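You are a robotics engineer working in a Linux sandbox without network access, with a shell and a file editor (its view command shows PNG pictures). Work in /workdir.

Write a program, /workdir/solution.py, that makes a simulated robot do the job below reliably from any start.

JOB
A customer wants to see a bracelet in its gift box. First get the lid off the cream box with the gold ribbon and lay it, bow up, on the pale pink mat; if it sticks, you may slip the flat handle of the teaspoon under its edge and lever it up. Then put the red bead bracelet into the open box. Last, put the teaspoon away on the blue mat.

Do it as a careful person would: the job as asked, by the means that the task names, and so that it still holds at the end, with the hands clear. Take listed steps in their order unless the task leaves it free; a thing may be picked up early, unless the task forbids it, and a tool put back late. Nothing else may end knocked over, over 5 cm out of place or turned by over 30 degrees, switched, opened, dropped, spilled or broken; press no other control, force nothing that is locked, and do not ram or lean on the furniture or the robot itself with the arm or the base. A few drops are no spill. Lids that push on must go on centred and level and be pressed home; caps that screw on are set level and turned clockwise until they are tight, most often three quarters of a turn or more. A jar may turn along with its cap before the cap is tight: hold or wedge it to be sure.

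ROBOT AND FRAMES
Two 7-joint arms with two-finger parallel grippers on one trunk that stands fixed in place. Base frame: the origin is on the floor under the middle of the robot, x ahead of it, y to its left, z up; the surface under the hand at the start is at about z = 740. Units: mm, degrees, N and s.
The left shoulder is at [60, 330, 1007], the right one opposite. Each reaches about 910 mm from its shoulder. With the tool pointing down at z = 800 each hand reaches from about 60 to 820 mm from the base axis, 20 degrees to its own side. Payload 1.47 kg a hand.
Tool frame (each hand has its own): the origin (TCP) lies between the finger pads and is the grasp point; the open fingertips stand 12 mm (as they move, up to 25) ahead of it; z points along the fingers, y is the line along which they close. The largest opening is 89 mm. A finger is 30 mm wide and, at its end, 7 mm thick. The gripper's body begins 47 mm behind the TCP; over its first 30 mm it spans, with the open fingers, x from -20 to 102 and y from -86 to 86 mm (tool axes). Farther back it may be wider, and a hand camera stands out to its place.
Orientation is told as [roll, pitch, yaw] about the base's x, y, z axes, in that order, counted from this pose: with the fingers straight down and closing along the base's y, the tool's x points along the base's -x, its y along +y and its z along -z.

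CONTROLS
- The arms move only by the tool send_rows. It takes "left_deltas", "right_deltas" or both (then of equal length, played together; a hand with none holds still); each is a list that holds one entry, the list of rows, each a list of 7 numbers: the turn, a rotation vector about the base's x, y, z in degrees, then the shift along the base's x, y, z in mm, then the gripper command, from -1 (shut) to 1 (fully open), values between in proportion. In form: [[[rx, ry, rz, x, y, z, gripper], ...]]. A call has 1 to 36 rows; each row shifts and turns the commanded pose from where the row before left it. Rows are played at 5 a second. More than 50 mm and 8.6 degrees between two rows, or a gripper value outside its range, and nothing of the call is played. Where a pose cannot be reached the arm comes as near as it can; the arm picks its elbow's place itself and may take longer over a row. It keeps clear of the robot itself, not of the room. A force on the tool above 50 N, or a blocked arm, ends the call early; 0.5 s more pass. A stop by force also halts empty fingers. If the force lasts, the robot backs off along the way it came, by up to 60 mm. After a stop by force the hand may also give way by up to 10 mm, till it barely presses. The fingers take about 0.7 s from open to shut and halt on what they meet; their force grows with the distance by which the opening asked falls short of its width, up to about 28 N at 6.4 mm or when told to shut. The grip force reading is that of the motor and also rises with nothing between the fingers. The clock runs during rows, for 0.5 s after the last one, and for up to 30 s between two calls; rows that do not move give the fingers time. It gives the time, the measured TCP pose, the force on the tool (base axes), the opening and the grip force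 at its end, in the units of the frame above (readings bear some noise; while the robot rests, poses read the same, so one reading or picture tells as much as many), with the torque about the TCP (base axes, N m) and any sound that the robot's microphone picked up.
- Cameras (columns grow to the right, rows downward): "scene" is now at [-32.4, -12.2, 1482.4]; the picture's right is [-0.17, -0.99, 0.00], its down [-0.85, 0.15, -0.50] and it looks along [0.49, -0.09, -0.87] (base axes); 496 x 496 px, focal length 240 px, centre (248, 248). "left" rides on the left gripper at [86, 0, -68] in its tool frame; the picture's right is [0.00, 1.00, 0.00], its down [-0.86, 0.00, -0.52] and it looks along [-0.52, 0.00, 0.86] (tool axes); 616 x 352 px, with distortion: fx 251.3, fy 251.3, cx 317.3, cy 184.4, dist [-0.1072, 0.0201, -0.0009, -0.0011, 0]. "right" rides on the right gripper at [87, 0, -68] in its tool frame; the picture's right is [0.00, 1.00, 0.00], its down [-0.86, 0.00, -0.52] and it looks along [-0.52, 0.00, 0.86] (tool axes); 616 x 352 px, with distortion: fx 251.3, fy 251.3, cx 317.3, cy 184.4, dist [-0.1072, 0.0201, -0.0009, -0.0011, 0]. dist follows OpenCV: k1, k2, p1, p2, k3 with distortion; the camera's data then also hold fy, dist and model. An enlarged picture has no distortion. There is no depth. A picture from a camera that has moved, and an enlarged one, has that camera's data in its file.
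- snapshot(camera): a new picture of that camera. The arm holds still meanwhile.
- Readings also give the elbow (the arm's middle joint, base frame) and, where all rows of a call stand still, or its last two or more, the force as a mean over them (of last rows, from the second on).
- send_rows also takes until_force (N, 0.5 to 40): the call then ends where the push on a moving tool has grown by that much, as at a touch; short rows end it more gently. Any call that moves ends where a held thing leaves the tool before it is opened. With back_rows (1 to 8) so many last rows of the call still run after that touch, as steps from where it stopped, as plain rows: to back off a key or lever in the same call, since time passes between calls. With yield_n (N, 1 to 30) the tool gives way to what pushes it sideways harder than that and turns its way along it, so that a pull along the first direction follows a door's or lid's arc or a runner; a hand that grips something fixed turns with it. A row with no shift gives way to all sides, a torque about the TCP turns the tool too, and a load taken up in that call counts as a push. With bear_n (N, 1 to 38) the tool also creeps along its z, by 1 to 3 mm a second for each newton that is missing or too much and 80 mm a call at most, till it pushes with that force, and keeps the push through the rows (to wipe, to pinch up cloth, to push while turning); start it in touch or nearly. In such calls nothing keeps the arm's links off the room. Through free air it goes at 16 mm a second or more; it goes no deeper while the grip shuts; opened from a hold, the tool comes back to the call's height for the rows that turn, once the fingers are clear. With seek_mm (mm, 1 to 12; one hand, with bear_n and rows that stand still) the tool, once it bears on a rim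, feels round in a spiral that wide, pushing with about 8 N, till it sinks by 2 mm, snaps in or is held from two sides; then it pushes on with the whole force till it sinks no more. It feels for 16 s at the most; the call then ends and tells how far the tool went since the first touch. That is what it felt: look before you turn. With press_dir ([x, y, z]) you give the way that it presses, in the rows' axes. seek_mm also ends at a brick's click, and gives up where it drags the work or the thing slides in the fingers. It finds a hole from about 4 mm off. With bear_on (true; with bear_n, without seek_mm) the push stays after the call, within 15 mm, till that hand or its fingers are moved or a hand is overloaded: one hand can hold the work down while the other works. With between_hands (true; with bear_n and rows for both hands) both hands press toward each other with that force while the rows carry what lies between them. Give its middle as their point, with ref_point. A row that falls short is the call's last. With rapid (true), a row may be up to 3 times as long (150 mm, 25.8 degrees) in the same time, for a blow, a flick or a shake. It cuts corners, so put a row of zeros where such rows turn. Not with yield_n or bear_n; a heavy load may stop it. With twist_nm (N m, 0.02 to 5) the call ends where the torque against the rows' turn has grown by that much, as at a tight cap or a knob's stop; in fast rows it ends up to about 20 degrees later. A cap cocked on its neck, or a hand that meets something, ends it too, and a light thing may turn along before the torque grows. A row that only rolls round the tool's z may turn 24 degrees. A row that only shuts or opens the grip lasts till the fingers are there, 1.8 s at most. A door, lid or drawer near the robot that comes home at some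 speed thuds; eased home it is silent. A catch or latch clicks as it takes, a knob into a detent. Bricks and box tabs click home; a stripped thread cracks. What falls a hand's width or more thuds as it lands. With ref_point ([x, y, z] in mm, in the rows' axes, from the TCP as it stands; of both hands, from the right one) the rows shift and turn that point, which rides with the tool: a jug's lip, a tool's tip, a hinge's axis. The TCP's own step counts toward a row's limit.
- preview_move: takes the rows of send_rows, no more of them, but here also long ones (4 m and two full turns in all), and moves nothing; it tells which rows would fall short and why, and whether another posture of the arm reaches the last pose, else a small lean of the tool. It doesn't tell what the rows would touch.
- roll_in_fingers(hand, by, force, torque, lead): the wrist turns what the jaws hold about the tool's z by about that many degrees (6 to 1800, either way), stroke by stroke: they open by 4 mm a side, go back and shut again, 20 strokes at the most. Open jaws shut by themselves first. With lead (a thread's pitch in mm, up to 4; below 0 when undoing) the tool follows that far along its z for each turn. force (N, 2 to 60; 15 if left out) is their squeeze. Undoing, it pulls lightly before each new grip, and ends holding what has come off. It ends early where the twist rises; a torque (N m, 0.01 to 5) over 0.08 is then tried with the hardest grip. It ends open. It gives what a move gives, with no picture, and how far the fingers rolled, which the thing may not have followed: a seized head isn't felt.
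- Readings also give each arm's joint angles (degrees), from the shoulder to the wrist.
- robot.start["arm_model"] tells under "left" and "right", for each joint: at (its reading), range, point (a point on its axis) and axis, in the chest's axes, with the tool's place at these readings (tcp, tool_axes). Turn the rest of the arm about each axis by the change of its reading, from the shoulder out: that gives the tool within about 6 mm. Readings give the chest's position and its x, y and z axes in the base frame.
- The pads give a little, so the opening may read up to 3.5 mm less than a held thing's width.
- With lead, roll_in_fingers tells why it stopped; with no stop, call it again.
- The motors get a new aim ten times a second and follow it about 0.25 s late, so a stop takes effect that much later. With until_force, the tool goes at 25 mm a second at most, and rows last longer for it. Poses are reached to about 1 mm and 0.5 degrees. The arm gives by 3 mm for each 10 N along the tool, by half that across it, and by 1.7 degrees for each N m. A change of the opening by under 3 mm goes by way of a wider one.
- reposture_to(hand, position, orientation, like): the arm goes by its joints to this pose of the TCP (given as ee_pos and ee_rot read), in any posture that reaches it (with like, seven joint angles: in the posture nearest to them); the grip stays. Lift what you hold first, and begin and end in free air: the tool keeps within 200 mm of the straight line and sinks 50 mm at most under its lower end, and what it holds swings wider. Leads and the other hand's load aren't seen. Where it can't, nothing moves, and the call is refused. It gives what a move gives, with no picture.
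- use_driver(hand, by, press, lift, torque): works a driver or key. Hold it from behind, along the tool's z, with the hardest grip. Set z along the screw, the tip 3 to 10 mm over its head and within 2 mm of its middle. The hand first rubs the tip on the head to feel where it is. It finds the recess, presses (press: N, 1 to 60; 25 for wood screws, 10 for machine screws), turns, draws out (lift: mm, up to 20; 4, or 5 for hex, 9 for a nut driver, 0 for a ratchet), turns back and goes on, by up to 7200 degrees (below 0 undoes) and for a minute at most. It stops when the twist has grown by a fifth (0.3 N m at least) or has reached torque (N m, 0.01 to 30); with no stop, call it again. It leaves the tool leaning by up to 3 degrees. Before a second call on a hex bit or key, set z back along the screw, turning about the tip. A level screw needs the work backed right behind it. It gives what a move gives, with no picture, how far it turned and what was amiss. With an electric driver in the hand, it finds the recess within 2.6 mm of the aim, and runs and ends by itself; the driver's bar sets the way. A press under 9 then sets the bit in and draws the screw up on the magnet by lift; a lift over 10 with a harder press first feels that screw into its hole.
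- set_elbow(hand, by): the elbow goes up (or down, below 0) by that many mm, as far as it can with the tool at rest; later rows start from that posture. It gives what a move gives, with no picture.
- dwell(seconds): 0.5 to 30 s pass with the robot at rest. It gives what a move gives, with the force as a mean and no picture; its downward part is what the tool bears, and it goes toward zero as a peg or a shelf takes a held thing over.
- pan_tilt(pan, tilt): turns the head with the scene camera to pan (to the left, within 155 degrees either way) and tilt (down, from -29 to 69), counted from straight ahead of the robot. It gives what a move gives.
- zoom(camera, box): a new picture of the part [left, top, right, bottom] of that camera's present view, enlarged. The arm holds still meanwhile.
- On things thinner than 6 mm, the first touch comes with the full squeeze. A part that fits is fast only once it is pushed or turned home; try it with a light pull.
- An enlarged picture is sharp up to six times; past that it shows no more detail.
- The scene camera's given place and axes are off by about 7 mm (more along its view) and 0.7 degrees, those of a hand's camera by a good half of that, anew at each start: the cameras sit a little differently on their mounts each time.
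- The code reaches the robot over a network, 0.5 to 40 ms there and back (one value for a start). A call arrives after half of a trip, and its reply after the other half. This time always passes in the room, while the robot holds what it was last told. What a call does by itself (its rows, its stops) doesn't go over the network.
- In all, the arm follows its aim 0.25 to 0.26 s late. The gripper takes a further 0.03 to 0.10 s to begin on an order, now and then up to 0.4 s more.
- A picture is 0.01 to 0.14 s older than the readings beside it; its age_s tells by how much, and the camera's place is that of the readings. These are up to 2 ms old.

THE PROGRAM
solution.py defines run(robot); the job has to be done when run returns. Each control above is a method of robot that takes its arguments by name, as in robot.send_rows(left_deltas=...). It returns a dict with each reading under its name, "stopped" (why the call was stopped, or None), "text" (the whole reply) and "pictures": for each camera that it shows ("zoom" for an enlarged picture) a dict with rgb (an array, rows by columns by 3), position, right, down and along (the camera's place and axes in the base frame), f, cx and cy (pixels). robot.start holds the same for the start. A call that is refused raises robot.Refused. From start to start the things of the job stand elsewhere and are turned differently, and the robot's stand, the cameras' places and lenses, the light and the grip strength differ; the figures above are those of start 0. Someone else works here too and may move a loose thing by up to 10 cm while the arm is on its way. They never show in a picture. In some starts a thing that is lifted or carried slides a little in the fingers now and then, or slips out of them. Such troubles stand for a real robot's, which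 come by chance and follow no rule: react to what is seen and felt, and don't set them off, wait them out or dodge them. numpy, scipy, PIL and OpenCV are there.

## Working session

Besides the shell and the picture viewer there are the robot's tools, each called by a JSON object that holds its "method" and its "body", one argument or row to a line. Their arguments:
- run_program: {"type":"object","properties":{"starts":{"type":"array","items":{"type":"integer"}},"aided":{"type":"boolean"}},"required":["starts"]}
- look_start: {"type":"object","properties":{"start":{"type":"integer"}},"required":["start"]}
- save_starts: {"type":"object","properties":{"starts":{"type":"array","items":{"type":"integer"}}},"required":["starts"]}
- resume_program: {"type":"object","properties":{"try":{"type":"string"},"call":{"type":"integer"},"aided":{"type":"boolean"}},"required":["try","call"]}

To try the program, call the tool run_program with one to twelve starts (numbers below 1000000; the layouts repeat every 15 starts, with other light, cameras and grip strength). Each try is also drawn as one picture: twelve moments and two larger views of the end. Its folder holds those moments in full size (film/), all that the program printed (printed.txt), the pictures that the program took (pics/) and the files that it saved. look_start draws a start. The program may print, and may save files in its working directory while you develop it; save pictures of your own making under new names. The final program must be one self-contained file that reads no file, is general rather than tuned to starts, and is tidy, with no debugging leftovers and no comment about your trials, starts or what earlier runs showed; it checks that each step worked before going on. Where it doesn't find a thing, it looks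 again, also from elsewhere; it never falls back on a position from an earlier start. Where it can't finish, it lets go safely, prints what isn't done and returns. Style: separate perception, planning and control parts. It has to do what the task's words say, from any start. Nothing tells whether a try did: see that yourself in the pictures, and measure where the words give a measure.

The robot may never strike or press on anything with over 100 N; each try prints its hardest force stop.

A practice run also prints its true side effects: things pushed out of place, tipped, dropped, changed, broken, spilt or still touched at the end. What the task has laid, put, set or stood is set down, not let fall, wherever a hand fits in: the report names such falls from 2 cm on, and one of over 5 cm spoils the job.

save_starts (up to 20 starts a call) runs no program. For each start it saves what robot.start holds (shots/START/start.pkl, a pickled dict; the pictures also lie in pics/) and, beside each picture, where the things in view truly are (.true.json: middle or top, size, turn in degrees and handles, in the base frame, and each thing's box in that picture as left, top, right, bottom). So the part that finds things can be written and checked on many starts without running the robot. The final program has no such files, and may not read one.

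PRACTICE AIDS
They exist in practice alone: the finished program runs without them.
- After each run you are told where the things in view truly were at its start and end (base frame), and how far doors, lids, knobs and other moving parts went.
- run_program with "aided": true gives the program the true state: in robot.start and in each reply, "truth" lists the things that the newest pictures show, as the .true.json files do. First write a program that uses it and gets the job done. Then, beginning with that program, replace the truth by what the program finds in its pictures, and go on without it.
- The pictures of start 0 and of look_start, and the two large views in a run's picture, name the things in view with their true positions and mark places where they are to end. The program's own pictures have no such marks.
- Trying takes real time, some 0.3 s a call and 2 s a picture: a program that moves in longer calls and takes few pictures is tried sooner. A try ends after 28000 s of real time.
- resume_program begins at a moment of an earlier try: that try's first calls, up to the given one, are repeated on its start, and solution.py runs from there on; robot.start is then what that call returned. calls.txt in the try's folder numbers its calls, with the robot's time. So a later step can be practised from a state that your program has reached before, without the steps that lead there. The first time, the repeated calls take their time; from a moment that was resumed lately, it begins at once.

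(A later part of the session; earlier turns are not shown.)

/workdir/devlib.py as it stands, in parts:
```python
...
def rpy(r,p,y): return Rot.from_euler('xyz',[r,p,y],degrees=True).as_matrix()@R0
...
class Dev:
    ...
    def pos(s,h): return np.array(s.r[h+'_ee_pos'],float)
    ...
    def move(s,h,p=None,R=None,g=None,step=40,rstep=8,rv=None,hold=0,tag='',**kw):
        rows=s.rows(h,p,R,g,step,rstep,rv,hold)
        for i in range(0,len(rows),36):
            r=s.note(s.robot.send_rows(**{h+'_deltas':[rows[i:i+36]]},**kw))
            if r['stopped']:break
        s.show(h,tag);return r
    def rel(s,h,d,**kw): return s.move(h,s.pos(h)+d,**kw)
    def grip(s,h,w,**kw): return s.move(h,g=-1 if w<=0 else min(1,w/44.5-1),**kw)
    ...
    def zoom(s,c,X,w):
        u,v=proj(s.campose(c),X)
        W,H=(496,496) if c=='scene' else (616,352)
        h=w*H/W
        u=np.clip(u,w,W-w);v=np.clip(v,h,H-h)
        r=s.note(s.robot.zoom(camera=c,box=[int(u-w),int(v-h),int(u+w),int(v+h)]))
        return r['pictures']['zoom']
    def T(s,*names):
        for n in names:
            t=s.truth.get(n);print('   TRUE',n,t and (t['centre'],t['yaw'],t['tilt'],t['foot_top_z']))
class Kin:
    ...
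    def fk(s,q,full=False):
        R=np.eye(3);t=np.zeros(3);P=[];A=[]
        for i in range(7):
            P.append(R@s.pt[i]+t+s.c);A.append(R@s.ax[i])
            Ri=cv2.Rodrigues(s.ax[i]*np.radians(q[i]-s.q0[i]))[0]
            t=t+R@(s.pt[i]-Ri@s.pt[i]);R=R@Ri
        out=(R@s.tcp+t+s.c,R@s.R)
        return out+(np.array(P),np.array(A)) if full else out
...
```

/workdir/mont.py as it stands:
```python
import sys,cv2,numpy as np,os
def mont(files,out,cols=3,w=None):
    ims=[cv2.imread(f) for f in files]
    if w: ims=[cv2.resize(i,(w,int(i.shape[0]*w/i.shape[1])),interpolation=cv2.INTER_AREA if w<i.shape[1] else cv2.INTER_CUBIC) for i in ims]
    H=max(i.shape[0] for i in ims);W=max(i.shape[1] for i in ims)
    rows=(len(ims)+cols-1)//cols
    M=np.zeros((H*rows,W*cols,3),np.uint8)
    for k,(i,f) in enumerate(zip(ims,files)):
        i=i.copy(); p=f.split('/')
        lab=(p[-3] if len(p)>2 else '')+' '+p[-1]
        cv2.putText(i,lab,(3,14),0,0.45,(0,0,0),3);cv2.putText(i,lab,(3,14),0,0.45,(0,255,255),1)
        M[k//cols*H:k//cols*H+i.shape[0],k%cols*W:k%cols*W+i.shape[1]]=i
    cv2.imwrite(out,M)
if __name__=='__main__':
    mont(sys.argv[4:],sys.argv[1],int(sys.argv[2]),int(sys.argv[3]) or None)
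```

View /workdir/pics/m.png

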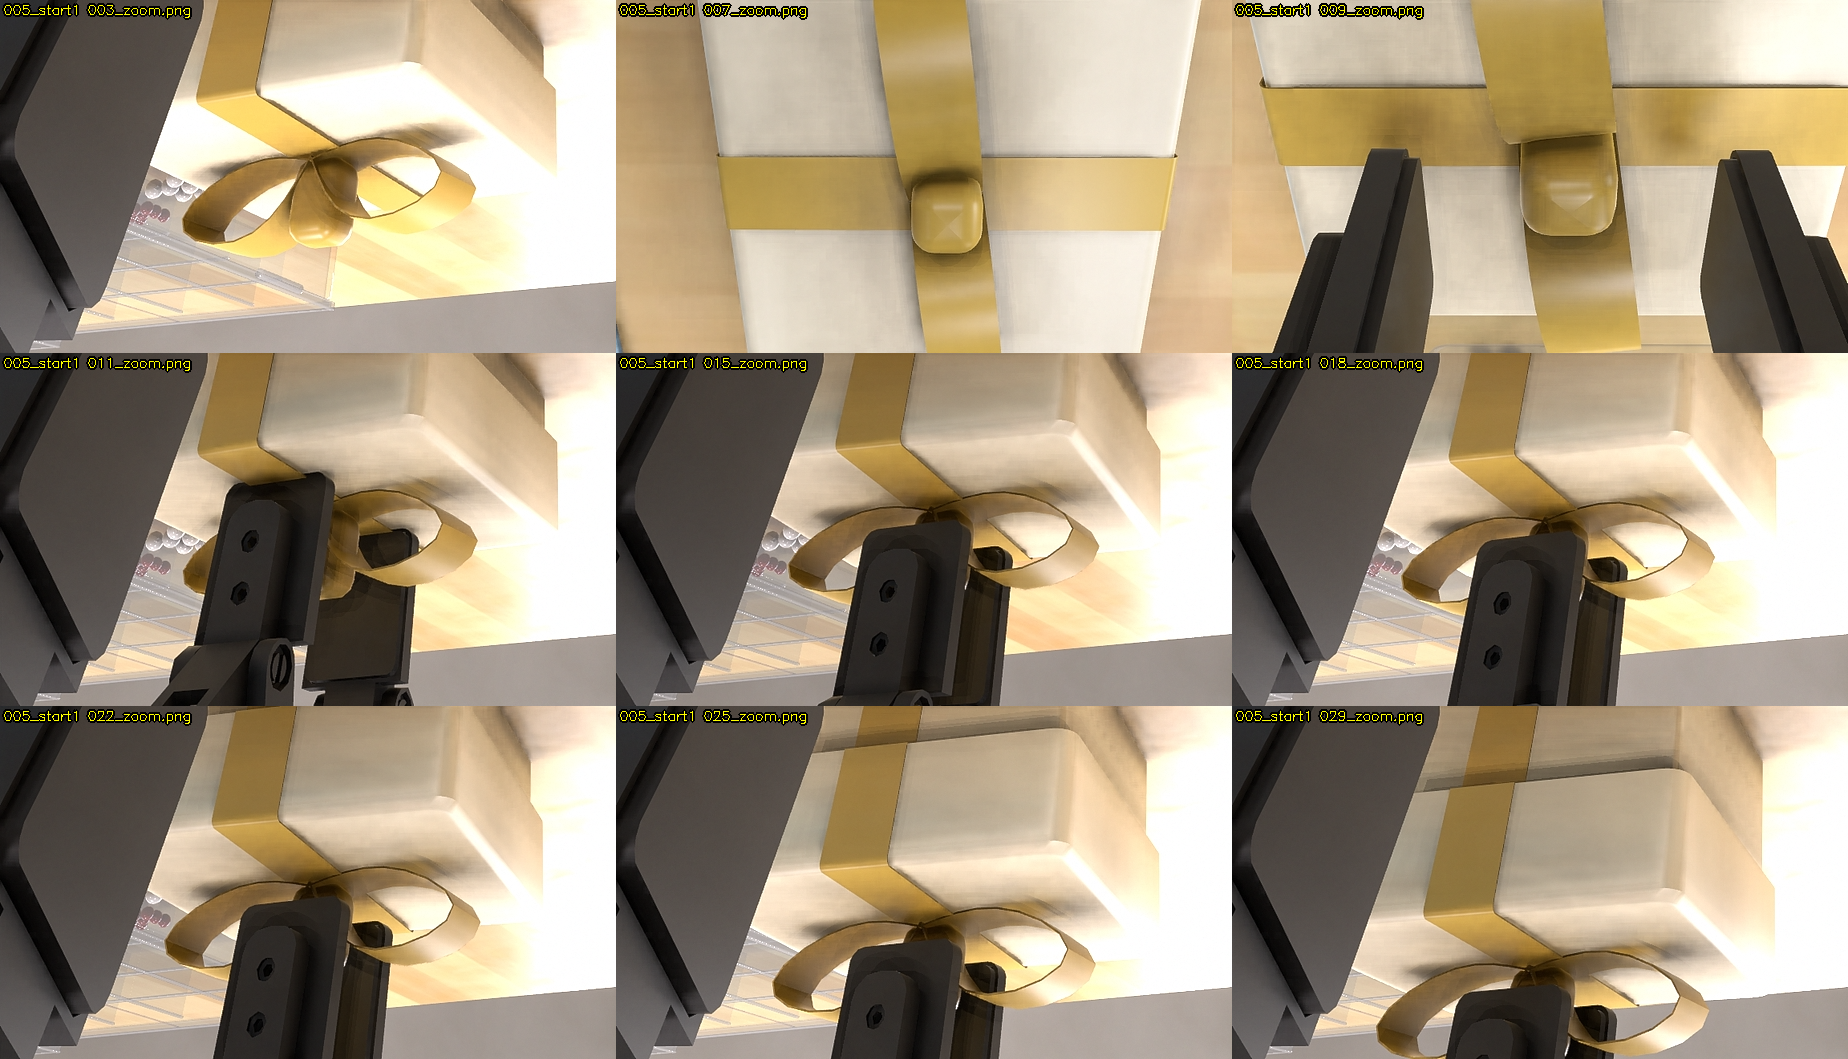

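```bash
cd /workdir; cat > exp.py <<'EOF'
def run(robot):
    d=Dev(robot)
    B=np.array(d.truth['box lid']['centre'])
    d.move('left',[B[0]-170,B[1]+0,850],rpy(0,-25,0),rv=None)
    d.move('right',[B[0],B[1]-50,860],rpy(0,0,8),g=1.0)
    a=np.array([np.cos(np.radians(98)),np.sin(np.radians(98)),0])
    for s in (0,12,16,20,28,36,44,48,52):
        p=B-a*(s+48);p[2]=828
        d.move('right',p,rpy(0,0,8));d.move('right',p,rpy(0,0,8))
        print('PROBE',s)
        d.rel('right',[0,0,-40],until_force=2,step=2,tag='touch')
        d.zoom('left',B+[0,0,15],80)
        d.T('box lid')
        q=d.pos('right');q[2]=830
        d.move('right',q)
EOF
cat devlib.py exp.py > solution.py
```

```text
(no output)
```

{"method": "run_program", "body": {
  "starts": [1],
  "aided": true
}}

```text
start 1: the program ran to its end; ended at 44 s after 47 calls; force stops 0; side effects: none; picture: runs/006_start1/film.png
truly, at the start (base frame, mm): box lid middle [590.0, 50.0, 782.0], turned 90.0 degrees; pink bead mat middle [388.0, -348.0, 742.0], turned 89.0 degrees; red stock bracelet middle [453.0, 275.0, 744.0], turned -56.0 degrees; gift box middle [590.0, 50.0, 761.0], turned 90.0 degrees; bead spoon middle [270.0, 277.0, 747.0], turned 7.0 degrees; blue bead mat middle [358.0, 18.0, 742.0], turned 89.0 degrees; purple bracelet middle [630.0, 245.0, 852.0], turned 90.0 degrees; spring bead stopper middle [396.0, -77.0, 749.0], turned 45.0 degrees; teal jar cap middle [600.0, 400.0, 809.0], turned 90.0 degrees; spring bead stopper middle [437.0, -24.0, 749.0], turned 80.0 degrees; bracelet arm middle [630.0, 220.0, 810.0], turned 90.0 degrees; measuring jug middle [460.0, 490.0, 812.0], turned 30.0 degrees; teal bead jar middle [600.0, 400.0, 776.0],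 turned 90.0 degrees; far bead box lid middle [679.0, -160.0, 778.0], turned to -0.0 degrees (shut 0.0, open 115.0); coral jar cap middle [615.0, 475.0, 809.0], turned 90.0 degrees; long ruler middle [320.0, 18.0, 745.0], turned 95.0 degrees
truly, at the end (base frame, mm): box lid middle [589.0, 54.0, 782.0], turned 90.0 degrees; pink bead mat middle [388.0, -348.0, 742.0], turned 89.0 degrees; red stock bracelet middle [453.0, 275.0, 744.0], turned -56.0 degrees; gift box middle [589.0, 53.0, 761.0], turned 90.0 degrees; bead spoon middle [270.0, 277.0, 747.0], turned 7.0 degrees; blue bead mat middle [358.0, 18.0, 742.0], turned 89.0 degrees; navy blue bead middle [577.0, -81.0, 748.0], turned -20.0 degrees; navy blue bead middle [588.0, -91.0, 748.0], turned -70.0 degrees; navy blue bead middle [567.0, -80.0, 748.0], turned 22.0 degrees; navy blue bead middle [577.0, -91.0, 748.0], turned -68.0 degrees; navy blue bead middle [588.0, -101.0, 748.0], turned 129.0 degrees; navy blue bead middle [567.0, -91.0, 748.0], turned 138.0 degrees; navy blue bead middle [577.0, -101.0, 748.0], turned -55.0 degrees; navy blue bead middle [567.0, -100.0, 748.0], turned -62.0 degrees; navy blue bead middle [587.0, -111.0, 748.0], turned 61.0 degrees; navy blue bead middle [567.0, -111.0, 748.0], turned -102.0 degrees
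truly, parts that move: far bead box lid turns from 0 (shut) to 115 (open) degrees: -0 at the start, -0 to -0 on the way, -0 at the end; near bead box lid turns from 0 (shut) to 115 (open) degrees: -0 at the start, -0 to -0 on the way, -0 at the end
s the tool got ["stopped in row 10 (right hand): the force on the tool changed by as much as was asked; the commanded pose now lies on the row's line, as far along as the tool got"]
   TRUE box lid ([591.0, 50.0, 782.0], 90.0, 0, [756.0, 808.0])
 right t 33.6 [602.1, -42.7, 830.3] [-0.2, -0.1, 8.1] F [-0.1, 0.0, 0.4] M [0.01, 0.0, -0.02] w 88.6 gf 0.1 q [  49.   39.  -27.   89.   20.   56. -172.] None []
 right t 34.3 [603.7, -44.7, 828.0] [-0.2, -0.1, 8.1] F [-0.9, 0.7, 0.4] M [-0.01, -0.04, 0.04] w 88.6 gf 0.1 q [  49.   39.  -27.   89.   20.   56. -172.] None []
 right t 35.1 [604.3, -45.5, 828.5] [0.4, 0.2, 7.5] F [-0.5, -0.7, 0.7] M [0.02, 0.05, 0.01] w 88.6 gf 0.0 q [  48.   39.  -27.   89.   21.   57. -172.] None []
PROBE 48
touch right t 37.7 [604.0, -45.6, 809.9] [0.2, 0.1, 7.7] F [-0.7, -0.1, 0.1] M [0.03, 0.03, 0.0] w 88.6 gf 0.0 q [  48.   41.  -26.   90.   21.   54. -173.] stopped in row 11 (right hand): the force on the tool changed by as much as was asked; the commanded pose now lies on the row's line, as far along as the tool got ["stopped in row 11 (right hand): the force on the tool changed by as much as was asked; the commanded pose now lies on the row's line, as far along as the tool got"]
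   TRUE box lid ([590.0, 53.0, 782.0], 90.0, 0, [756.0, 808.0])
 right t 38.5 [602.7, -44.4, 830.3] [0.2, 0.2, 7.8] F [-0.3, 0.1, 0.3] M [-0.01, -0.01, -0.02] w 88.6 gf 0.0 q [  48.   39.  -26.   89.   20.   57. -172.] None []
 right t 39.2 [604.5, -49.3, 828.0] [0.1, -0.2, 8.1] F [0.3, -0.3, 0.4] M [0.04, 0.08, 0.04] w 88.6 gf 0.0 q [  48.   39.  -26.   90.   20.   56. -172.] None []
 right t 40.0 [604.5, -49.2, 827.9] [0.2, -0.1, 8.0] F [0.0, 1.0, -0.4] M [0.0, 0.01, 0.03] w 88.6 gf 0.1 q [  48.   39.  -26.   90.   20.   56. -172.] None []
PROBE 52
touch right t 43.5 [604.1, -49.1, 803.3] [0.2, -0.1, 8.1] F [0.0, -0.9, -1.0] M [0.0, 0.0, -0.01] w 88.6 gf 0.1 q [  45.   40.  -22.   91.   18.   52. -172.] stopped in row 15 (right hand): the force on the tool changed by as much as was asked; the commanded pose now lies on the row's line, as far along as the tool got ["stopped in row 15 (right hand): the force on the tool changed by as much as was asked; the commanded pose now lies on the row's line, as far along as the tool got"]
   TRUE box lid ([589.0, 54.0, 782.0], 90.0, 0, [756.0, 808.0])
 right t 44.4 [603.7, -49.0, 831.9] [0.0, -0.1, 8.0] F [0.5, 0.5, -0.5] M [0.01, -0.01, 0.04] w 88.6 gf 0.0 q [  45.   38.  -23.   90.   16.   56. -171.] None []
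```

```bash
cd /workdir; P=runs/006_start1; grep -E "PROBE|touch|TRUE" $P/printed.txt | cut -c1-110; python3 mont.py pics/m.png 3 500 $P/pics/*zoom.png
sed -i 's/r\[.stopped.\],extra)/[e[:110] for e in extra])/' devlib.py
```

```text
PROBE 0
touch right t 7.3 [596.4, 2.4, 819.9] [0.1, -0.1, 8.1] F [0.3, -0.3, 0.8] M [0.0, 0.02, -0.01] w 88.6 gf 0.4 q
   TRUE box lid ([591.0, 50.0, 782.0], 90.0, 0, [756.0, 808.0])
PROBE 12
touch right t 11.2 [598.3, -10.0, 819.4] [0.2, 0.4, 7.5] F [-0.1, -0.8, -0.6] M [-0.02, 0.0, 0.02] w 88.6 gf 0
   TRUE box lid ([591.0, 50.0, 782.0], 90.0, 0, [756.0, 808.0])
PROBE 16
touch right t 15.6 [598.8, -13.5, 816.9] [0.0, -0.2, 8.1] F [0.6, -0.8, 0.4] M [0.0, 0.03, -0.01] w 88.6 gf 0.
   TRUE box lid ([591.0, 50.0, 782.0], 90.0, 0, [756.0, 808.0])
PROBE 20
touch right t 19.6 [600.4, -18.9, 818.2] [0.2, 0.2, 7.6] F [0.2, 0.3, 0.1] M [0.02, -0.01, -0.02] w 88.6 gf 0.
   TRUE box lid ([591.0, 50.0, 782.0], 90.0, 0, [756.0, 808.0])
PROBE 28
touch right t 23.7 [601.2, -25.1, 819.0] [-0.4, -0.2, 8.1] F [-0.4, 0.2, -0.3] M [0.01, 0.03, 0.02] w 88.6 gf 
   TRUE box lid ([591.0, 50.0, 782.0], 90.0, 0, [756.0, 808.0])
PROBE 36
touch right t 28.0 [601.1, -33.9, 817.2] [0.1, -0.3, 7.6] F [0.0, -0.8, 0.3] M [-0.04, 0.0, -0.02] w 88.6 gf 0
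   TRUE box lid ([591.0, 50.0, 782.0], 90.0, 0, [756.0, 808.0])
PROBE 44
touch right t 32.7 [603.0, -42.3, 813.8] [-0.1, -0.1, 8.0] F [0.2, 1.0, 0.5] M [0.0, -0.01, -0.04] w 88.6 gf 0
   TRUE box lid ([591.0, 50.0, 782.0], 90.0, 0, [756.0, 808.0])
PROBE 48
touch right t 37.7 [604.0, -45.6, 809.9] [0.2, 0.1, 7.7] F [-0.7, -0.1, 0.1] M [0.03, 0.03, 0.0] w 88.6 gf 0.0
   TRUE box lid ([590.0, 53.0, 782.0], 90.0, 0, [756.0, 808.0])
PROBE 52
touch right t 43.5 [604.1, -49.1, 803.3] [0.2, -0.1, 8.1] F [0.0, -0.9, -1.0] M [0.0, 0.0, -0.01] w 88.6 gf 0.
   TRUE box lid ([589.0, 54.0, 782.0], 90.0, 0, [756.0, 808.0])
```

View /workdir/pics/m.png

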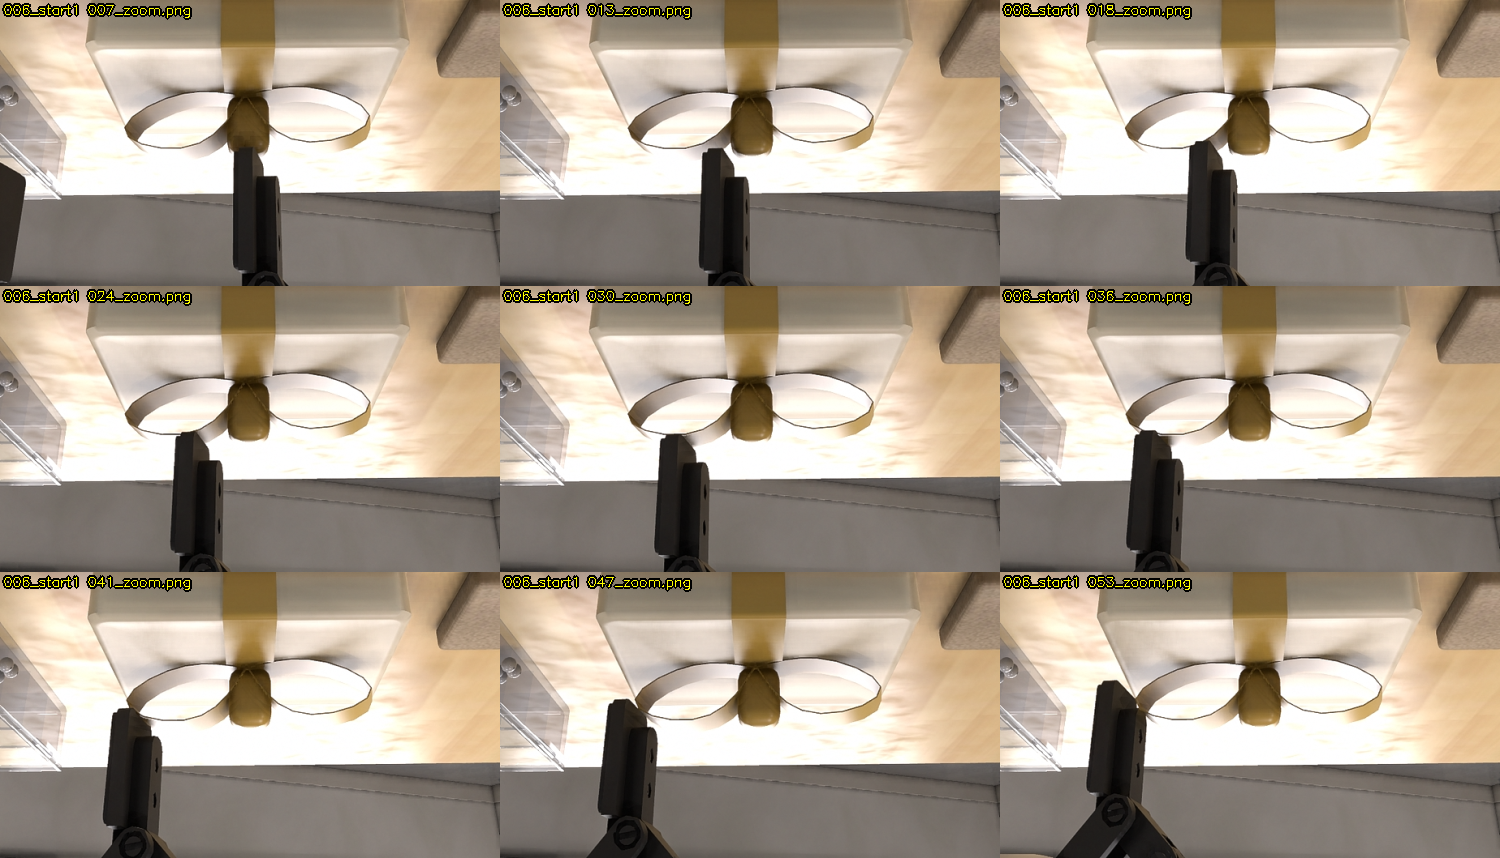

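```bash
cd /workdir; cat > reach.py <<'EOF'
from devlib import *
st=pickle.load(open('shots/0/start.pkl','rb'))
K={h:Kin(st,h) for h in('left','right')}
k=K['right']
for q4 in (0,5,10,15,20,24,30,36,45):
    q=k.q0.copy();q[3]=q4
    _,_,P,A=k.fk(q,True);print(q4,round(np.linalg.norm(P[4]-P[0]),1),end='; ')
_,_,P,A=k.fk([35.,71.,-24.,24.,23.,87.,-66.],True);print(P, np.linalg.norm(P[6]-P[5]))
def need(h,p,z):
    S=np.array([60,330 if h=='left' else -330,1007.])
    v=p-246.8*z-S;a=v@z;rho=np.linalg.norm(v-a*z)
    return np.hypot(rho-76,a)
for B in [(590,50),(690,50),(740,50),(740,100),(790,0),(790,50),(790,100)]:
  for h in K:
    print(B,h)
    c=np.array([np.cos(np.radians(8)),np.sin(np.radians(8)),0]);n=np.array([c[1],-c[0],0])*(1 if h=='left' else -1)
    for al in (0,10,20,30):
        row=[]
        for be in (0,15,30,45,60):
            a,b=np.radians([al,be])
            z=np.cos(b)*(np.sin(a)*c-np.cos(a)*np.array([0,0,1]))+np.sin(b)*n
            tip=np.array([*B,790.])
            row.append(max(need(h,tip-23*z+[0,0,dz],z) for dz in(0,40)))
        print('  al',al,np.round(row))
EOF
python3 reach.py
```

```text
0 635.9; 5 640.9; 10 644.7; 15 647.2; 20 648.6; 24 648.8; 30 647.5; 36 644.6; 45 636.8; [[  60.4 -330.1 1007. ]
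 [  60.4 -330.1 1007. ]
 [ 287.3 -171.2 1102.4]
 [ 312.4 -179.7 1057.1]
 [ 611.7   -4.1 1110. ]
 [ 611.7   -4.1 1110. ]
 [ 680.    29.1 1012.9]] 123.28199381904894
(590, 50) left
  al 0 [532. 492. 459. 439. 434.]
  al 10 [493. 454. 425. 412. 415.]
  al 20 [458. 419. 396. 389. 399.]
  al 30 [427. 391. 374. 372. 385.]
(590, 50) right
  al 0 [584. 552. 528. 514. 513.]
  al 10 [541. 511. 491. 485. 492.]
  al 20 [502. 473. 458. 459. 473.]
  al 30 [468. 442. 432. 437. 458.]
(690, 50) left
  al 0 [620. 584. 556. 537. 532.]
  al 10 [580. 545. 520. 509. 512.]
  al 20 [543. 509. 489. 485. 495.]
  al 30 [510. 479. 465. 465. 480.]
(690, 50) right
  al 0 [666. 640. 620. 609. 609.]
  al 10 [623. 598. 582. 579. 587.]
  al 20 [582. 559. 548. 551. 568.]
  al 30 [546. 526. 520. 528. 551.]
(740, 50) left
  al 0 [666. 632. 604. 586. 581.]
  al 10 [625. 592. 568. 558. 561.]
  al 20 [587. 555. 537. 533. 543.]
  al 30 [554. 525. 512. 513. 528.]
(740, 50) right
  al 0 [709. 685. 667. 657. 657.]
  al 10 [665. 642. 629. 626. 635.]
  al 20 [624. 603. 594. 598. 615.]
  al 30 [588. 570. 565. 575. 598.]
(740, 100) left
  al 0 [649. 618. 595. 581. 578.]
  al 10 [606. 577. 558. 551. 557.]
  al 20 [567. 539. 525. 525. 538.]
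  al 30 [532. 508. 498. 503. 522.]
(740, 100) right
  al 0 [734. 707. 685. 672. 669.]
  al 10 [691. 665. 648. 642. 648.]
  al 20 [651. 627. 614. 615. 629.]
  al 30 [616. 594. 587. 593. 613.]
(790, 0) left
  al 0 [731. 695. 665. 645. 637.]
  al 10 [691. 656. 630. 618. 618.]
  al 20 [654. 621. 600. 594. 601.]
  al 30 [622. 591. 576. 574. 586.]
(790, 0) right
  al 0 [731. 713. 700. 694. 697.]
  al 10 [686. 669. 661. 663. 675.]
  al 20 [643. 628. 624. 634. 654.]
  al 30 [606. 594. 594. 609. 636.]
(790, 50) left
  al 0 [712. 679. 653. 636. 630.]
  al 10 [671. 639. 617. 607. 610.]
  al 20 [632. 602. 585. 582. 592.]
  al 30 [598. 571. 559. 561. 577.]
(790, 50) right
  al 0 [753. 731. 714. 705. 706.]
  al 10 [708. 688. 676. 674. 684.]
  al 20 [667. 648. 640. 646. 664.]
  al 30 [630. 614. 611. 622. 646.]
(790, 100) left
  al 0 [696. 667. 644. 630. 628.]
  al 10 [653. 625. 607. 601. 607.]
  al 20 [613. 587. 574. 574. 588.]
  al 30 [578. 555. 547. 552. 571.]
(790, 100) right
  al 0 [777. 751. 731. 719. 717.]
  al 10 [733. 709. 694. 689. 696.]
  al 20 [693. 670. 659. 662. 676.]
  al 30 [657. 637. 631. 639. 659.]
```

```bash
cd /workdir; cat > exp.py <<'EOF'
def tip(w): return np.interp(w,[0,20,45,65,89],[25,24.7,22.5,18.7,12])
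def frame(az,al,be,sgn=1):
    c=np.array([np.cos(np.radians(az)),np.sin(np.radians(az)),0]);n=np.array([-c[1],c[0],0]);Z=np.array([0,0,1.])
    a,b=np.radians([al,be])
    z=np.cos(b)*(np.sin(a)*c-np.cos(a)*Z)+np.sin(b)*n
    y=sgn*(np.cos(a)*c+np.sin(a)*Z)
    return np.array([np.cross(y,z),y,z]).T,c
def run(robot):
    d=Dev(robot)
    B=np.array(d.truth['box lid']['centre'])
    d.move('left',[B[0]-20,B[1]+250,980],rpy(0,0,60))
    # finger length
    d.move('right',[B[0]-200,B[1]-380,800],rpy(0,0,0),g=1.0)
    for w in (89,75,60,45,30,15,0):
        d.grip('right',w)
        d.move('right',[B[0]-200,B[1]-380,775])
        d.rel('right',[0,0,-30],until_force=2,step=1.5,tag='touch')
        d.rel('right',[0,0,15])
    d.move('right',[B[0]-100,B[1]-200,900],g=0.1)
    for al,z1,wc in ((15,6,0),(25,7,0),(35,6,0)):
        B=np.array(d.truth['box lid']['centre']);az=d.truth['box lid']['yaw']-82
        R,c=frame(az,al,0);a=np.radians(al)
        yh=np.array([np.cos(a),np.sin(a)]);zh=np.array([np.sin(a),-np.cos(a)])
        N=np.array([-9,z1]);far=np.array([5,18])@yh+4;w=far-N@yh
        t=yh*(far-w/2)+zh*(N@zh-tip(w))
        P=np.array([B[0],B[1],786])+c*t[0]+[0,0,t[1]]
        print('CASE',al,z1,w,P)
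        d.move('right',P+[0,0,50],R,g=40/44.5-1);d.move('right',P+[0,0,15],R);d.move('right',P,R,step=5);d.move('right',P,R,step=5)
        d.grip('right',wc)
        d.zoom('right',B+[0,0,20],140);d.T('box lid','gift box')
        for dz in (10,25):
            d.rel('right',[0,0,dz],step=4)
            d.zoom('right',B+[0,0,20],140);d.zoom('scene',B,30);d.T('box lid','gift box')
        d.robot.dwell(seconds=5)
        d.zoom('scene',B,30);d.T('box lid','gift box')
        d.move('right',P,R,step=4,until_force=3)
        d.grip('right',40)
        d.rel('right',[0,0,50]);d.zoom('scene',B,30);d.T('box lid','gift box')
EOF
cat devlib.py exp.py > solution.py
```

```text
(no output)
```

{"method": "run_program", "body": {
  "starts": [1],
  "aided": true
}}

```text
start 1: the program ran to its end; ended at 93 s after 85 calls; force stops 0; side effects: none; picture: runs/007_start1/film.png
truly, at the start (base frame, mm): box lid middle [590.0, 50.0, 782.0], turned 90.0 degrees; pink bead mat middle [388.0, -348.0, 742.0], turned 89.0 degrees; red stock bracelet middle [453.0, 275.0, 744.0], turned -56.0 degrees; gift box middle [590.0, 50.0, 761.0], turned 90.0 degrees; bead spoon middle [270.0, 277.0, 747.0], turned 7.0 degrees; blue bead mat middle [358.0, 18.0, 742.0], turned 89.0 degrees; purple bracelet middle [630.0, 245.0, 852.0], turned 90.0 degrees; spring bead stopper middle [396.0, -77.0, 749.0], turned 45.0 degrees; teal jar cap middle [600.0, 400.0, 809.0], turned 90.0 degrees; spring bead stopper middle [437.0, -24.0, 749.0], turned 80.0 degrees; bracelet arm middle [630.0, 220.0, 810.0], turned 90.0 degrees; measuring jug middle [460.0, 490.0, 812.0], turned 30.0 degrees; teal bead jar middle [600.0, 400.0, 776.0], turned 90.0 degrees; far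 bead box lid middle [679.0, -160.0, 778.0], turned to -0.0 degrees (shut 0.0, open 115.0); coral jar cap middle [615.0, 475.0, 809.0], turned 90.0 degrees; long ruler middle [320.0, 18.0, 745.0], turned 95.0 degrees
truly, at the end (base frame, mm): box lid middle [605.0, 51.0, 791.0], turned 90.0 degrees; pink bead mat middle [388.0, -348.0, 742.0], turned 89.0 degrees; red stock bracelet middle [453.0, 275.0, 744.0], turned -56.0 degrees; gift box middle [627.0, 50.0, 761.0], turned 89.0 degrees; bead spoon middle [270.0, 277.0, 747.0], turned 7.0 degrees; blue bead mat middle [358.0, 18.0, 742.0], turned 89.0 degrees; purple bracelet middle [630.0, 245.0, 852.0], turned 90.0 degrees; navy blue bead middle [577.0, -81.0, 748.0], turned -20.0 degrees; navy blue bead middle [567.0, -80.0, 748.0], turned 22.0 degrees; navy blue bead middle [588.0, -91.0, 748.0], turned -70.0 degrees; navy blue bead middle [577.0, -91.0, 748.0], turned -68.0 degrees; navy blue bead middle [567.0, -91.0, 748.0], turned 138.0 degrees; navy blue bead middle [577.0, -101.0, 748.0], turned -55.0 degrees; teal jar cap middle [600.0, 400.0, 809.0], turned 90.0 degrees; navy blue bead middle [567.0, -100.0, 748.0], turned -62.0 degrees; spring bead stopper middle [437.0, -24.0, 749.0], turned 80.0 degrees
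truly, parts that move: far bead box lid turns from 0 (shut) to 115 (open) degrees: -0 at the start, -0 to -0 on the way, -0 at the end; rear top drawer slides from 0 (shut) to 305 (open) mm: 0 at the start, 0 to 0 on the way, 0 at the end
792.0], 91.0, 17, [751.0, 834.0])
   TRUE gift box ([614.0, 51.0, 761.0], 91.0, 0, [740.0, 782.0])
CASE 35 6 22.351045856258438 [584.3  49.8 818.5]
 right t 76.2 [584.9, 50.5, 867.4] [34.8, 0.1, -80.7] F [0.1, -0.1, 0.8] M [0.01, 0.04, 0.01] w 39.8 gf 0.1 q [ 168.  -45. -118.  106.  -88.   48.   -4.] []
 right t 77.0 [584.2, 50.2, 833.3] [35.3, -0.1, -81.2] F [-0.6, -0.1, 0.0] M [0.02, -0.01, 0.03] w 39.8 gf 0.0 q [ 169.  -49. -119.  106.  -95.   49.    0.] []
 right t 78.2 [583.7, 50.3, 821.2] [34.8, 0.0, -80.7] F [-1.2, -0.1, 3.1] M [-0.09, 0.08, -0.01] w 40.6 gf 0.3 q [ 169.  -52. -119.  106.  -97.   50.    0.] []
 right t 78.9 [583.2, 50.7, 819.0] [34.8, 0.0, -81.0] F [-2.7, -0.5, 3.7] M [-0.09, 0.06, 0.0] w 41.0 gf 0.4 q [ 169.  -52. -119.  106.  -97.   50.    1.] []
 right t 80.0 [583.9, 50.4, 821.6] [35.2, 0.0, -80.9] F [-2.6, -2.1, 7.9] M [-0.07, 0.23, 0.06] w 21.7 gf 24.3 q [ 169.  -52. -119.  106.  -97.   50.    1.] []
   TRUE box lid ([599.0, 52.0, 793.0], 93.0, 20, [749.0, 836.0])
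   TRUE gift box ([618.0, 52.0, 761.0], 91.0, 0, [740.0, 782.0])
 right t 81.2 [583.6, 49.8, 827.7] [35.0, 0.0, -81.4] F [-0.9, 1.0, 2.5] M [-0.03, 0.07, 0.0] w 18.8 gf 24.0 q [ 169.  -51. -118.  106.  -96.   51.    1.] []
   TRUE box lid ([602.0, 51.0, 799.0], 89.0, 32, [748.0, 850.0])
   TRUE gift box ([625.0, 51.0, 761.0], 89.0, 0, [740.0, 782.0])
 right t 83.2 [584.7, 48.7, 852.2] [35.2, 0.0, -81.5] F [0.0, -0.8, -0.6] M [0.02, 0.01, 0.0] w 18.5 gf 23.6 q [ 167.  -49. -116.  106.  -93.   52.   -2.] []
   TRUE box lid ([604.0, 50.0, 824.0], 90.0, 34, [772.0, 876.0])
   TRUE gift box ([626.0, 49.0, 761.0], 89.0, 0, [740.0, 782.0])
   TRUE box lid ([604.0, 50.0, 823.0], 90.0, 34, [771.0, 876.0])
   TRUE gift box ([626.0, 49.0, 761.0], 89.0, 0, [740.0, 782.0])
 right t 90.9 [584.3, 49.5, 828.2] [35.1, -0.1, -81.0] F [1.1, 0.3, 0.0] M [-0.02, 0.05, 0.01] w 18.5 gf 23.6 q [ 168.  -52. -118.  106.  -97.   51.    0.] ['stopped in row 8 (right hand): the force on the tool changed by as much as was asked; the commanded pose now l']
 right t 91.9 [584.3, 49.5, 828.2] [35.1, -0.1, -81.0] F [-0.2, -0.5, -0.6] M [-0.01, 0.02, 0.0] w 40.2 gf 0.1 q [ 168.  -52. -118.  106.  -97.   51.    0.] []
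 right t 92.8 [584.5, 48.3, 878.6] [35.1, -0.1, -81.0] F [-0.1, 0.0, -1.4] M [-0.02, 0.02, 0.02] w 40.2 gf 0.0 q [ 165.  -48. -112.  106.  -90.   53.   -5.] []
   TRUE box lid ([605.0, 51.0, 791.0], 90.0, 18, [749.0, 833.0])
   TRUE gift box ([627.0, 50.0, 761.0], 89.0, 0, [740.0, 782.0])
```

```bash
cd /workdir; P=$(ls -d runs/*|tail -1); grep -E "touch" $P/printed.txt | cut -c1-130;  sed -n '/CASE/,$p' $P/printed.txt | cut -c1-130; python3 mont.py pics/m.png 7 260 $P/pics/*zoom.png
```

```text
touch right t 8.9 [390.1, -328.0, 756.2] [0.0, 0.0, 0.0] F [0.1, 0.0, 1.1] M [-0.03, -0.04, -0.01] w 88.6 gf 0.4 q [  96.  -15. -1
touch right t 13.9 [389.9, -329.8, 761.2] [0.0, -0.1, 0.0] F [-0.4, 0.2, 1.1] M [0.05, 0.02, -0.02] w 74.6 gf 0.0 q [  92.  -15.  
touch right t 18.5 [390.1, -330.1, 765.1] [0.0, -0.1, 0.1] F [0.3, 0.2, 1.0] M [0.02, 0.06, 0.04] w 60.2 gf 0.5 q [  89.  -14.  -9
touch right t 22.7 [390.5, -331.3, 767.5] [0.0, -0.2, 0.1] F [0.1, -0.1, 0.7] M [0.01, 0.0, 0.02] w 44.8 gf 0.5 q [  87.  -16.  -9
touch right t 26.9 [390.6, -329.6, 768.8] [0.0, -0.2, 0.0] F [0.3, 0.0, -0.1] M [0.04, 0.01, -0.01] w 30.2 gf 0.1 q [  86.  -16.  
touch right t 30.9 [388.9, -329.3, 769.1] [0.0, 0.0, 0.1] F [-0.6, 0.0, 1.6] M [0.01, -0.01, 0.0] w 14.7 gf 0.0 q [  85.  -15.  -9
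touch right t 35.1 [389.9, -330.6, 768.4] [0.0, 0.0, 0.0] F [-0.7, -0.4, 1.1] M [0.0, 0.04, -0.01] w 0.1 gf 17.8 q [  86.  -15.  -
CASE 15 6 20.628790109277205 [584.6  49.2 818.5]
 right t 40.6 [585.0, 49.1, 867.7] [15.1, 0.2, -82.1] F [0.1, 0.8, 0.8] M [0.0, 0.01, 0.01] w 39.5 gf 0.1 q [ 175.  -47. -123.   9
 right t 41.5 [584.3, 49.6, 834.1] [14.6, -0.2, -82.0] F [0.1, -0.3, 0.0] M [-0.01, -0.01, 0.02] w 39.5 gf 0.0 q [ 176.  -51. -123
 right t 42.8 [585.2, 49.6, 818.9] [15.2, 0.2, -82.0] F [0.0, -0.1, 0.1] M [-0.02, 0.02, -0.02] w 39.5 gf 0.1 q [ 176.  -52. -124.
 right t 43.5 [585.1, 49.0, 819.0] [15.1, -0.3, -82.0] F [0.4, 0.0, 0.9] M [-0.02, 0.03, 0.0] w 39.5 gf 0.1 q [ 176.  -52. -124.  
 right t 44.7 [585.1, 49.3, 819.5] [14.9, -0.3, -82.1] F [0.2, -0.9, 3.0] M [-0.03, 0.15, 0.01] w 20.0 gf 24.1 q [ 176.  -52. -124
   TRUE box lid ([590.0, 50.0, 782.0], 92.0, 1, [755.0, 809.0])
   TRUE gift box ([590.0, 51.0, 761.0], 91.0, 0, [740.0, 782.0])
 right t 45.8 [585.3, 48.7, 828.4] [15.0, -0.3, -82.0] F [0.1, 0.4, -0.8] M [-0.06, 0.04, 0.02] w 18.7 gf 24.0 q [ 174.  -54. -119
   TRUE box lid ([594.0, 50.0, 790.0], 91.0, 9, [755.0, 826.0])
   TRUE gift box ([597.0, 51.0, 764.0], 91.0, 3, [740.0, 788.0])
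 right t 47.8 [584.9, 48.6, 853.4] [15.1, -0.2, -82.0] F [0.1, 0.6, -2.1] M [0.03, 0.0, -0.01] w 18.3 gf 23.9 q [ 172.  -52. -117.
   TRUE box lid ([593.0, 50.0, 815.0], 91.0, 11, [778.0, 852.0])
   TRUE gift box ([598.0, 51.0, 788.0], 91.0, 4, [763.0, 813.0])
   TRUE box lid ([593.0, 50.0, 815.0], 91.0, 11, [778.0, 852.0])
   TRUE gift box ([600.0, 52.0, 761.0], 91.0, 0, [740.0, 782.0])
 right t 55.4 [584.6, 50.0, 834.2] [15.2, -0.3, -82.0] F [0.1, 0.0, 0.1] M [-0.05, -0.05, -0.01] w 18.3 gf 23.8 q [ 173.  -54. -11
 right t 56.3 [584.8, 49.2, 833.9] [15.2, -0.3, -82.0] F [0.4, 0.8, 0.2] M [0.03, 0.02, 0.03] w 40.2 gf 0.0 q [ 173.  -54. -118.  
 right t 57.2 [585.1, 49.9, 886.0] [15.1, 0.1, -82.0] F [0.2, -0.3, -0.2] M [0.01, 0.01, -0.02] w 40.2 gf 0.0 q [ 171.  -51. -114.
   TRUE box lid ([594.0, 51.0, 796.0], 91.0, 13, [758.0, 834.0])
   TRUE gift box ([600.0, 52.0, 761.0], 91.0, 0, [740.0, 782.0])
CASE 25 7 21.337109897660795 [584.4  49.5 819.8]
 right t 58.2 [585.4, 47.8, 869.3] [24.9, -0.3, -80.8] F [0.2, -0.9, 0.0] M [0.05, 0.0, 0.01] w 40.2 gf 0.1 q [ 169.  -47. -117.  
 right t 59.1 [582.6, 50.8, 832.3] [25.0, 0.2, -81.3] F [-0.2, 0.6, 0.7] M [0.03, -0.01, 0.02] w 40.2 gf 0.0 q [ 171.  -50. -120. 
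 right t 60.2 [584.6, 50.6, 824.7] [24.8, -0.2, -80.7] F [-1.6, -0.4, 4.9] M [-0.1, 0.11, -0.01] w 41.0 gf 0.4 q [ 172.  -51. -120
 right t 61.2 [583.5, 49.7, 820.2] [24.9, 0.4, -81.1] F [-2.4, 0.4, 4.3] M [-0.09, 0.09, -0.03] w 41.2 gf 0.9 q [ 171.  -52. -121.
 right t 62.1 [586.4, 49.0, 823.3] [25.3, 0.4, -81.2] F [1.4, -0.3, 10.6] M [-0.13, 0.29, -0.08] w 20.6 gf 24.2 q [ 171.  -52. -12
   TRUE box lid ([597.0, 51.0, 795.0], 92.0, 16, [754.0, 836.0])
   TRUE gift box ([605.0, 52.0, 762.0], 92.0, 1, [740.0, 784.0])
 right t 63.3 [584.7, 47.8, 825.7] [25.2, 0.2, -81.1] F [-0.3, -0.6, 0.0] M [0.0, 0.02, 0.02] w 18.5 gf 23.6 q [ 171.  -51. -120. 
   TRUE box lid ([597.0, 49.0, 798.0], 91.0, 25, [752.0, 845.0])
   TRUE gift box ([611.0, 49.0, 761.0], 91.0, 0, [740.0, 782.0])
 right t 65.3 [585.0, 47.9, 851.7] [25.2, 0.3, -81.1] F [-0.8, 0.6, -0.3] M [0.03, -0.01, 0.0] w 18.5 gf 24.4 q [ 169.  -49. -118.
   TRUE box lid ([597.0, 50.0, 824.0], 91.0, 25, [778.0, 871.0])
   TRUE gift box ([613.0, 50.0, 761.0], 91.0, 0, [740.0, 782.0])
   TRUE box lid ([598.0, 50.0, 824.0], 91.0, 25, [778.0, 871.0])
   TRUE gift box ([613.0, 50.0, 761.0], 91.0, 0, [740.0, 782.0])
 right t 73.1 [584.8, 50.5, 825.0] [25.0, -0.2, -81.1] F [0.0, -0.9, 0.5] M [0.02, 0.02, -0.02] w 18.5 gf 23.9 q [ 171.  -52. -120
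 right t 74.2 [584.8, 50.6, 825.0] [25.0, -0.2, -81.1] F [-0.4, -0.2, -0.1] M [-0.01, 0.03, -0.01] w 39.8 gf 0.1 q [ 171.  -52. -1
 right t 75.2 [584.5, 49.1, 876.2] [24.9, -0.2, -81.1] F [-0.2, 1.1, -0.1] M [-0.01, -0.04, -0.01] w 39.8 gf 0.0 q [ 168.  -48. -1
   TRUE box lid ([598.0, 52.0, 792.0], 91.0, 17, [751.0, 834.0])
   TRUE gift box ([614.0, 51.0, 761.0], 91.0, 0, [740.0, 782.0])
CASE 35 6 22.351045856258438 [584.3  49.8 818.5]
 right t 76.2 [584.9, 50.5, 867.4] [34.8, 0.1, -80.7] F [0.1, -0.1, 0.8] M [0.01, 0.04, 0.01] w 39.8 gf 0.1 q [ 168.  -45. -118.  
 right t 77.0 [584.2, 50.2, 833.3] [35.3, -0.1, -81.2] F [-0.6, -0.1, 0.0] M [0.02, -0.01, 0.03] w 39.8 gf 0.0 q [ 169.  -49. -119
 right t 78.2 [583.7, 50.3, 821.2] [34.8, 0.0, -80.7] F [-1.2, -0.1, 3.1] M [-0.09, 0.08, -0.01] w 40.6 gf 0.3 q [ 169.  -52. -119
 right t 78.9 [583.2, 50.7, 819.0] [34.8, 0.0, -81.0] F [-2.7, -0.5, 3.7] M [-0.09, 0.06, 0.0] w 41.0 gf 0.4 q [ 169.  -52. -119. 
 right t 80.0 [583.9, 50.4, 821.6] [35.2, 0.0, -80.9] F [-2.6, -2.1, 7.9] M [-0.07, 0.23, 0.06] w 21.7 gf 24.3 q [ 169.  -52. -119
   TRUE box lid ([599.0, 52.0, 793.0], 93.0, 20, [749.0, 836.0])
   TRUE gift box ([618.0, 52.0, 761.0], 91.0, 0, [740.0, 782.0])
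 right t 81.2 [583.6, 49.8, 827.7] [35.0, 0.0, -81.4] F [-0.9, 1.0, 2.5] M [-0.03, 0.07, 0.0] w 18.8 gf 24.0 q [ 169.  -51. -118. 
   TRUE box lid ([602.0, 51.0, 799.0], 89.0, 32, [748.0, 850.0])
   TRUE gift box ([625.0, 51.0, 761.0], 89.0, 0, [740.0, 782.0])
 right t 83.2 [584.7, 48.7, 852.2] [35.2, 0.0, -81.5] F [0.0, -0.8, -0.6] M [0.02, 0.01, 0.0] w 18.5 gf 23.6 q [ 167.  -49. -116. 
   TRUE box lid ([604.0, 50.0, 824.0], 90.0, 34, [772.0, 876.0])
   TRUE gift box ([626.0, 49.0, 761.0], 89.0, 0, [740.0, 782.0])
   TRUE box lid ([604.0, 50.0, 823.0], 90.0, 34, [771.0, 876.0])
   TRUE gift box ([626.0, 49.0, 761.0], 89.0, 0, [740.0, 782.0])
 right t 90.9 [584.3, 49.5, 828.2] [35.1, -0.1, -81.0] F [1.1, 0.3, 0.0] M [-0.02, 0.05, 0.01] w 18.5 gf 23.6 q [ 168.  -52. -118.
 right t 91.9 [584.3, 49.5, 828.2] [35.1, -0.1, -81.0] F [-0.2, -0.5, -0.6] M [-0.01, 0.02, 0.0] w 40.2 gf 0.1 q [ 168.  -52. -118
 right t 92.8 [584.5, 48.3, 878.6] [35.1, -0.1, -81.0] F [-0.1, 0.0, -1.4] M [-0.02, 0.02, 0.02] w 40.2 gf 0.0 q [ 165.  -48. -112
   TRUE box lid ([605.0, 51.0, 791.0], 90.0, 18, [749.0, 833.0])
   TRUE gift box ([627.0, 50.0, 761.0], 89.0, 0, [740.0, 782.0])
```

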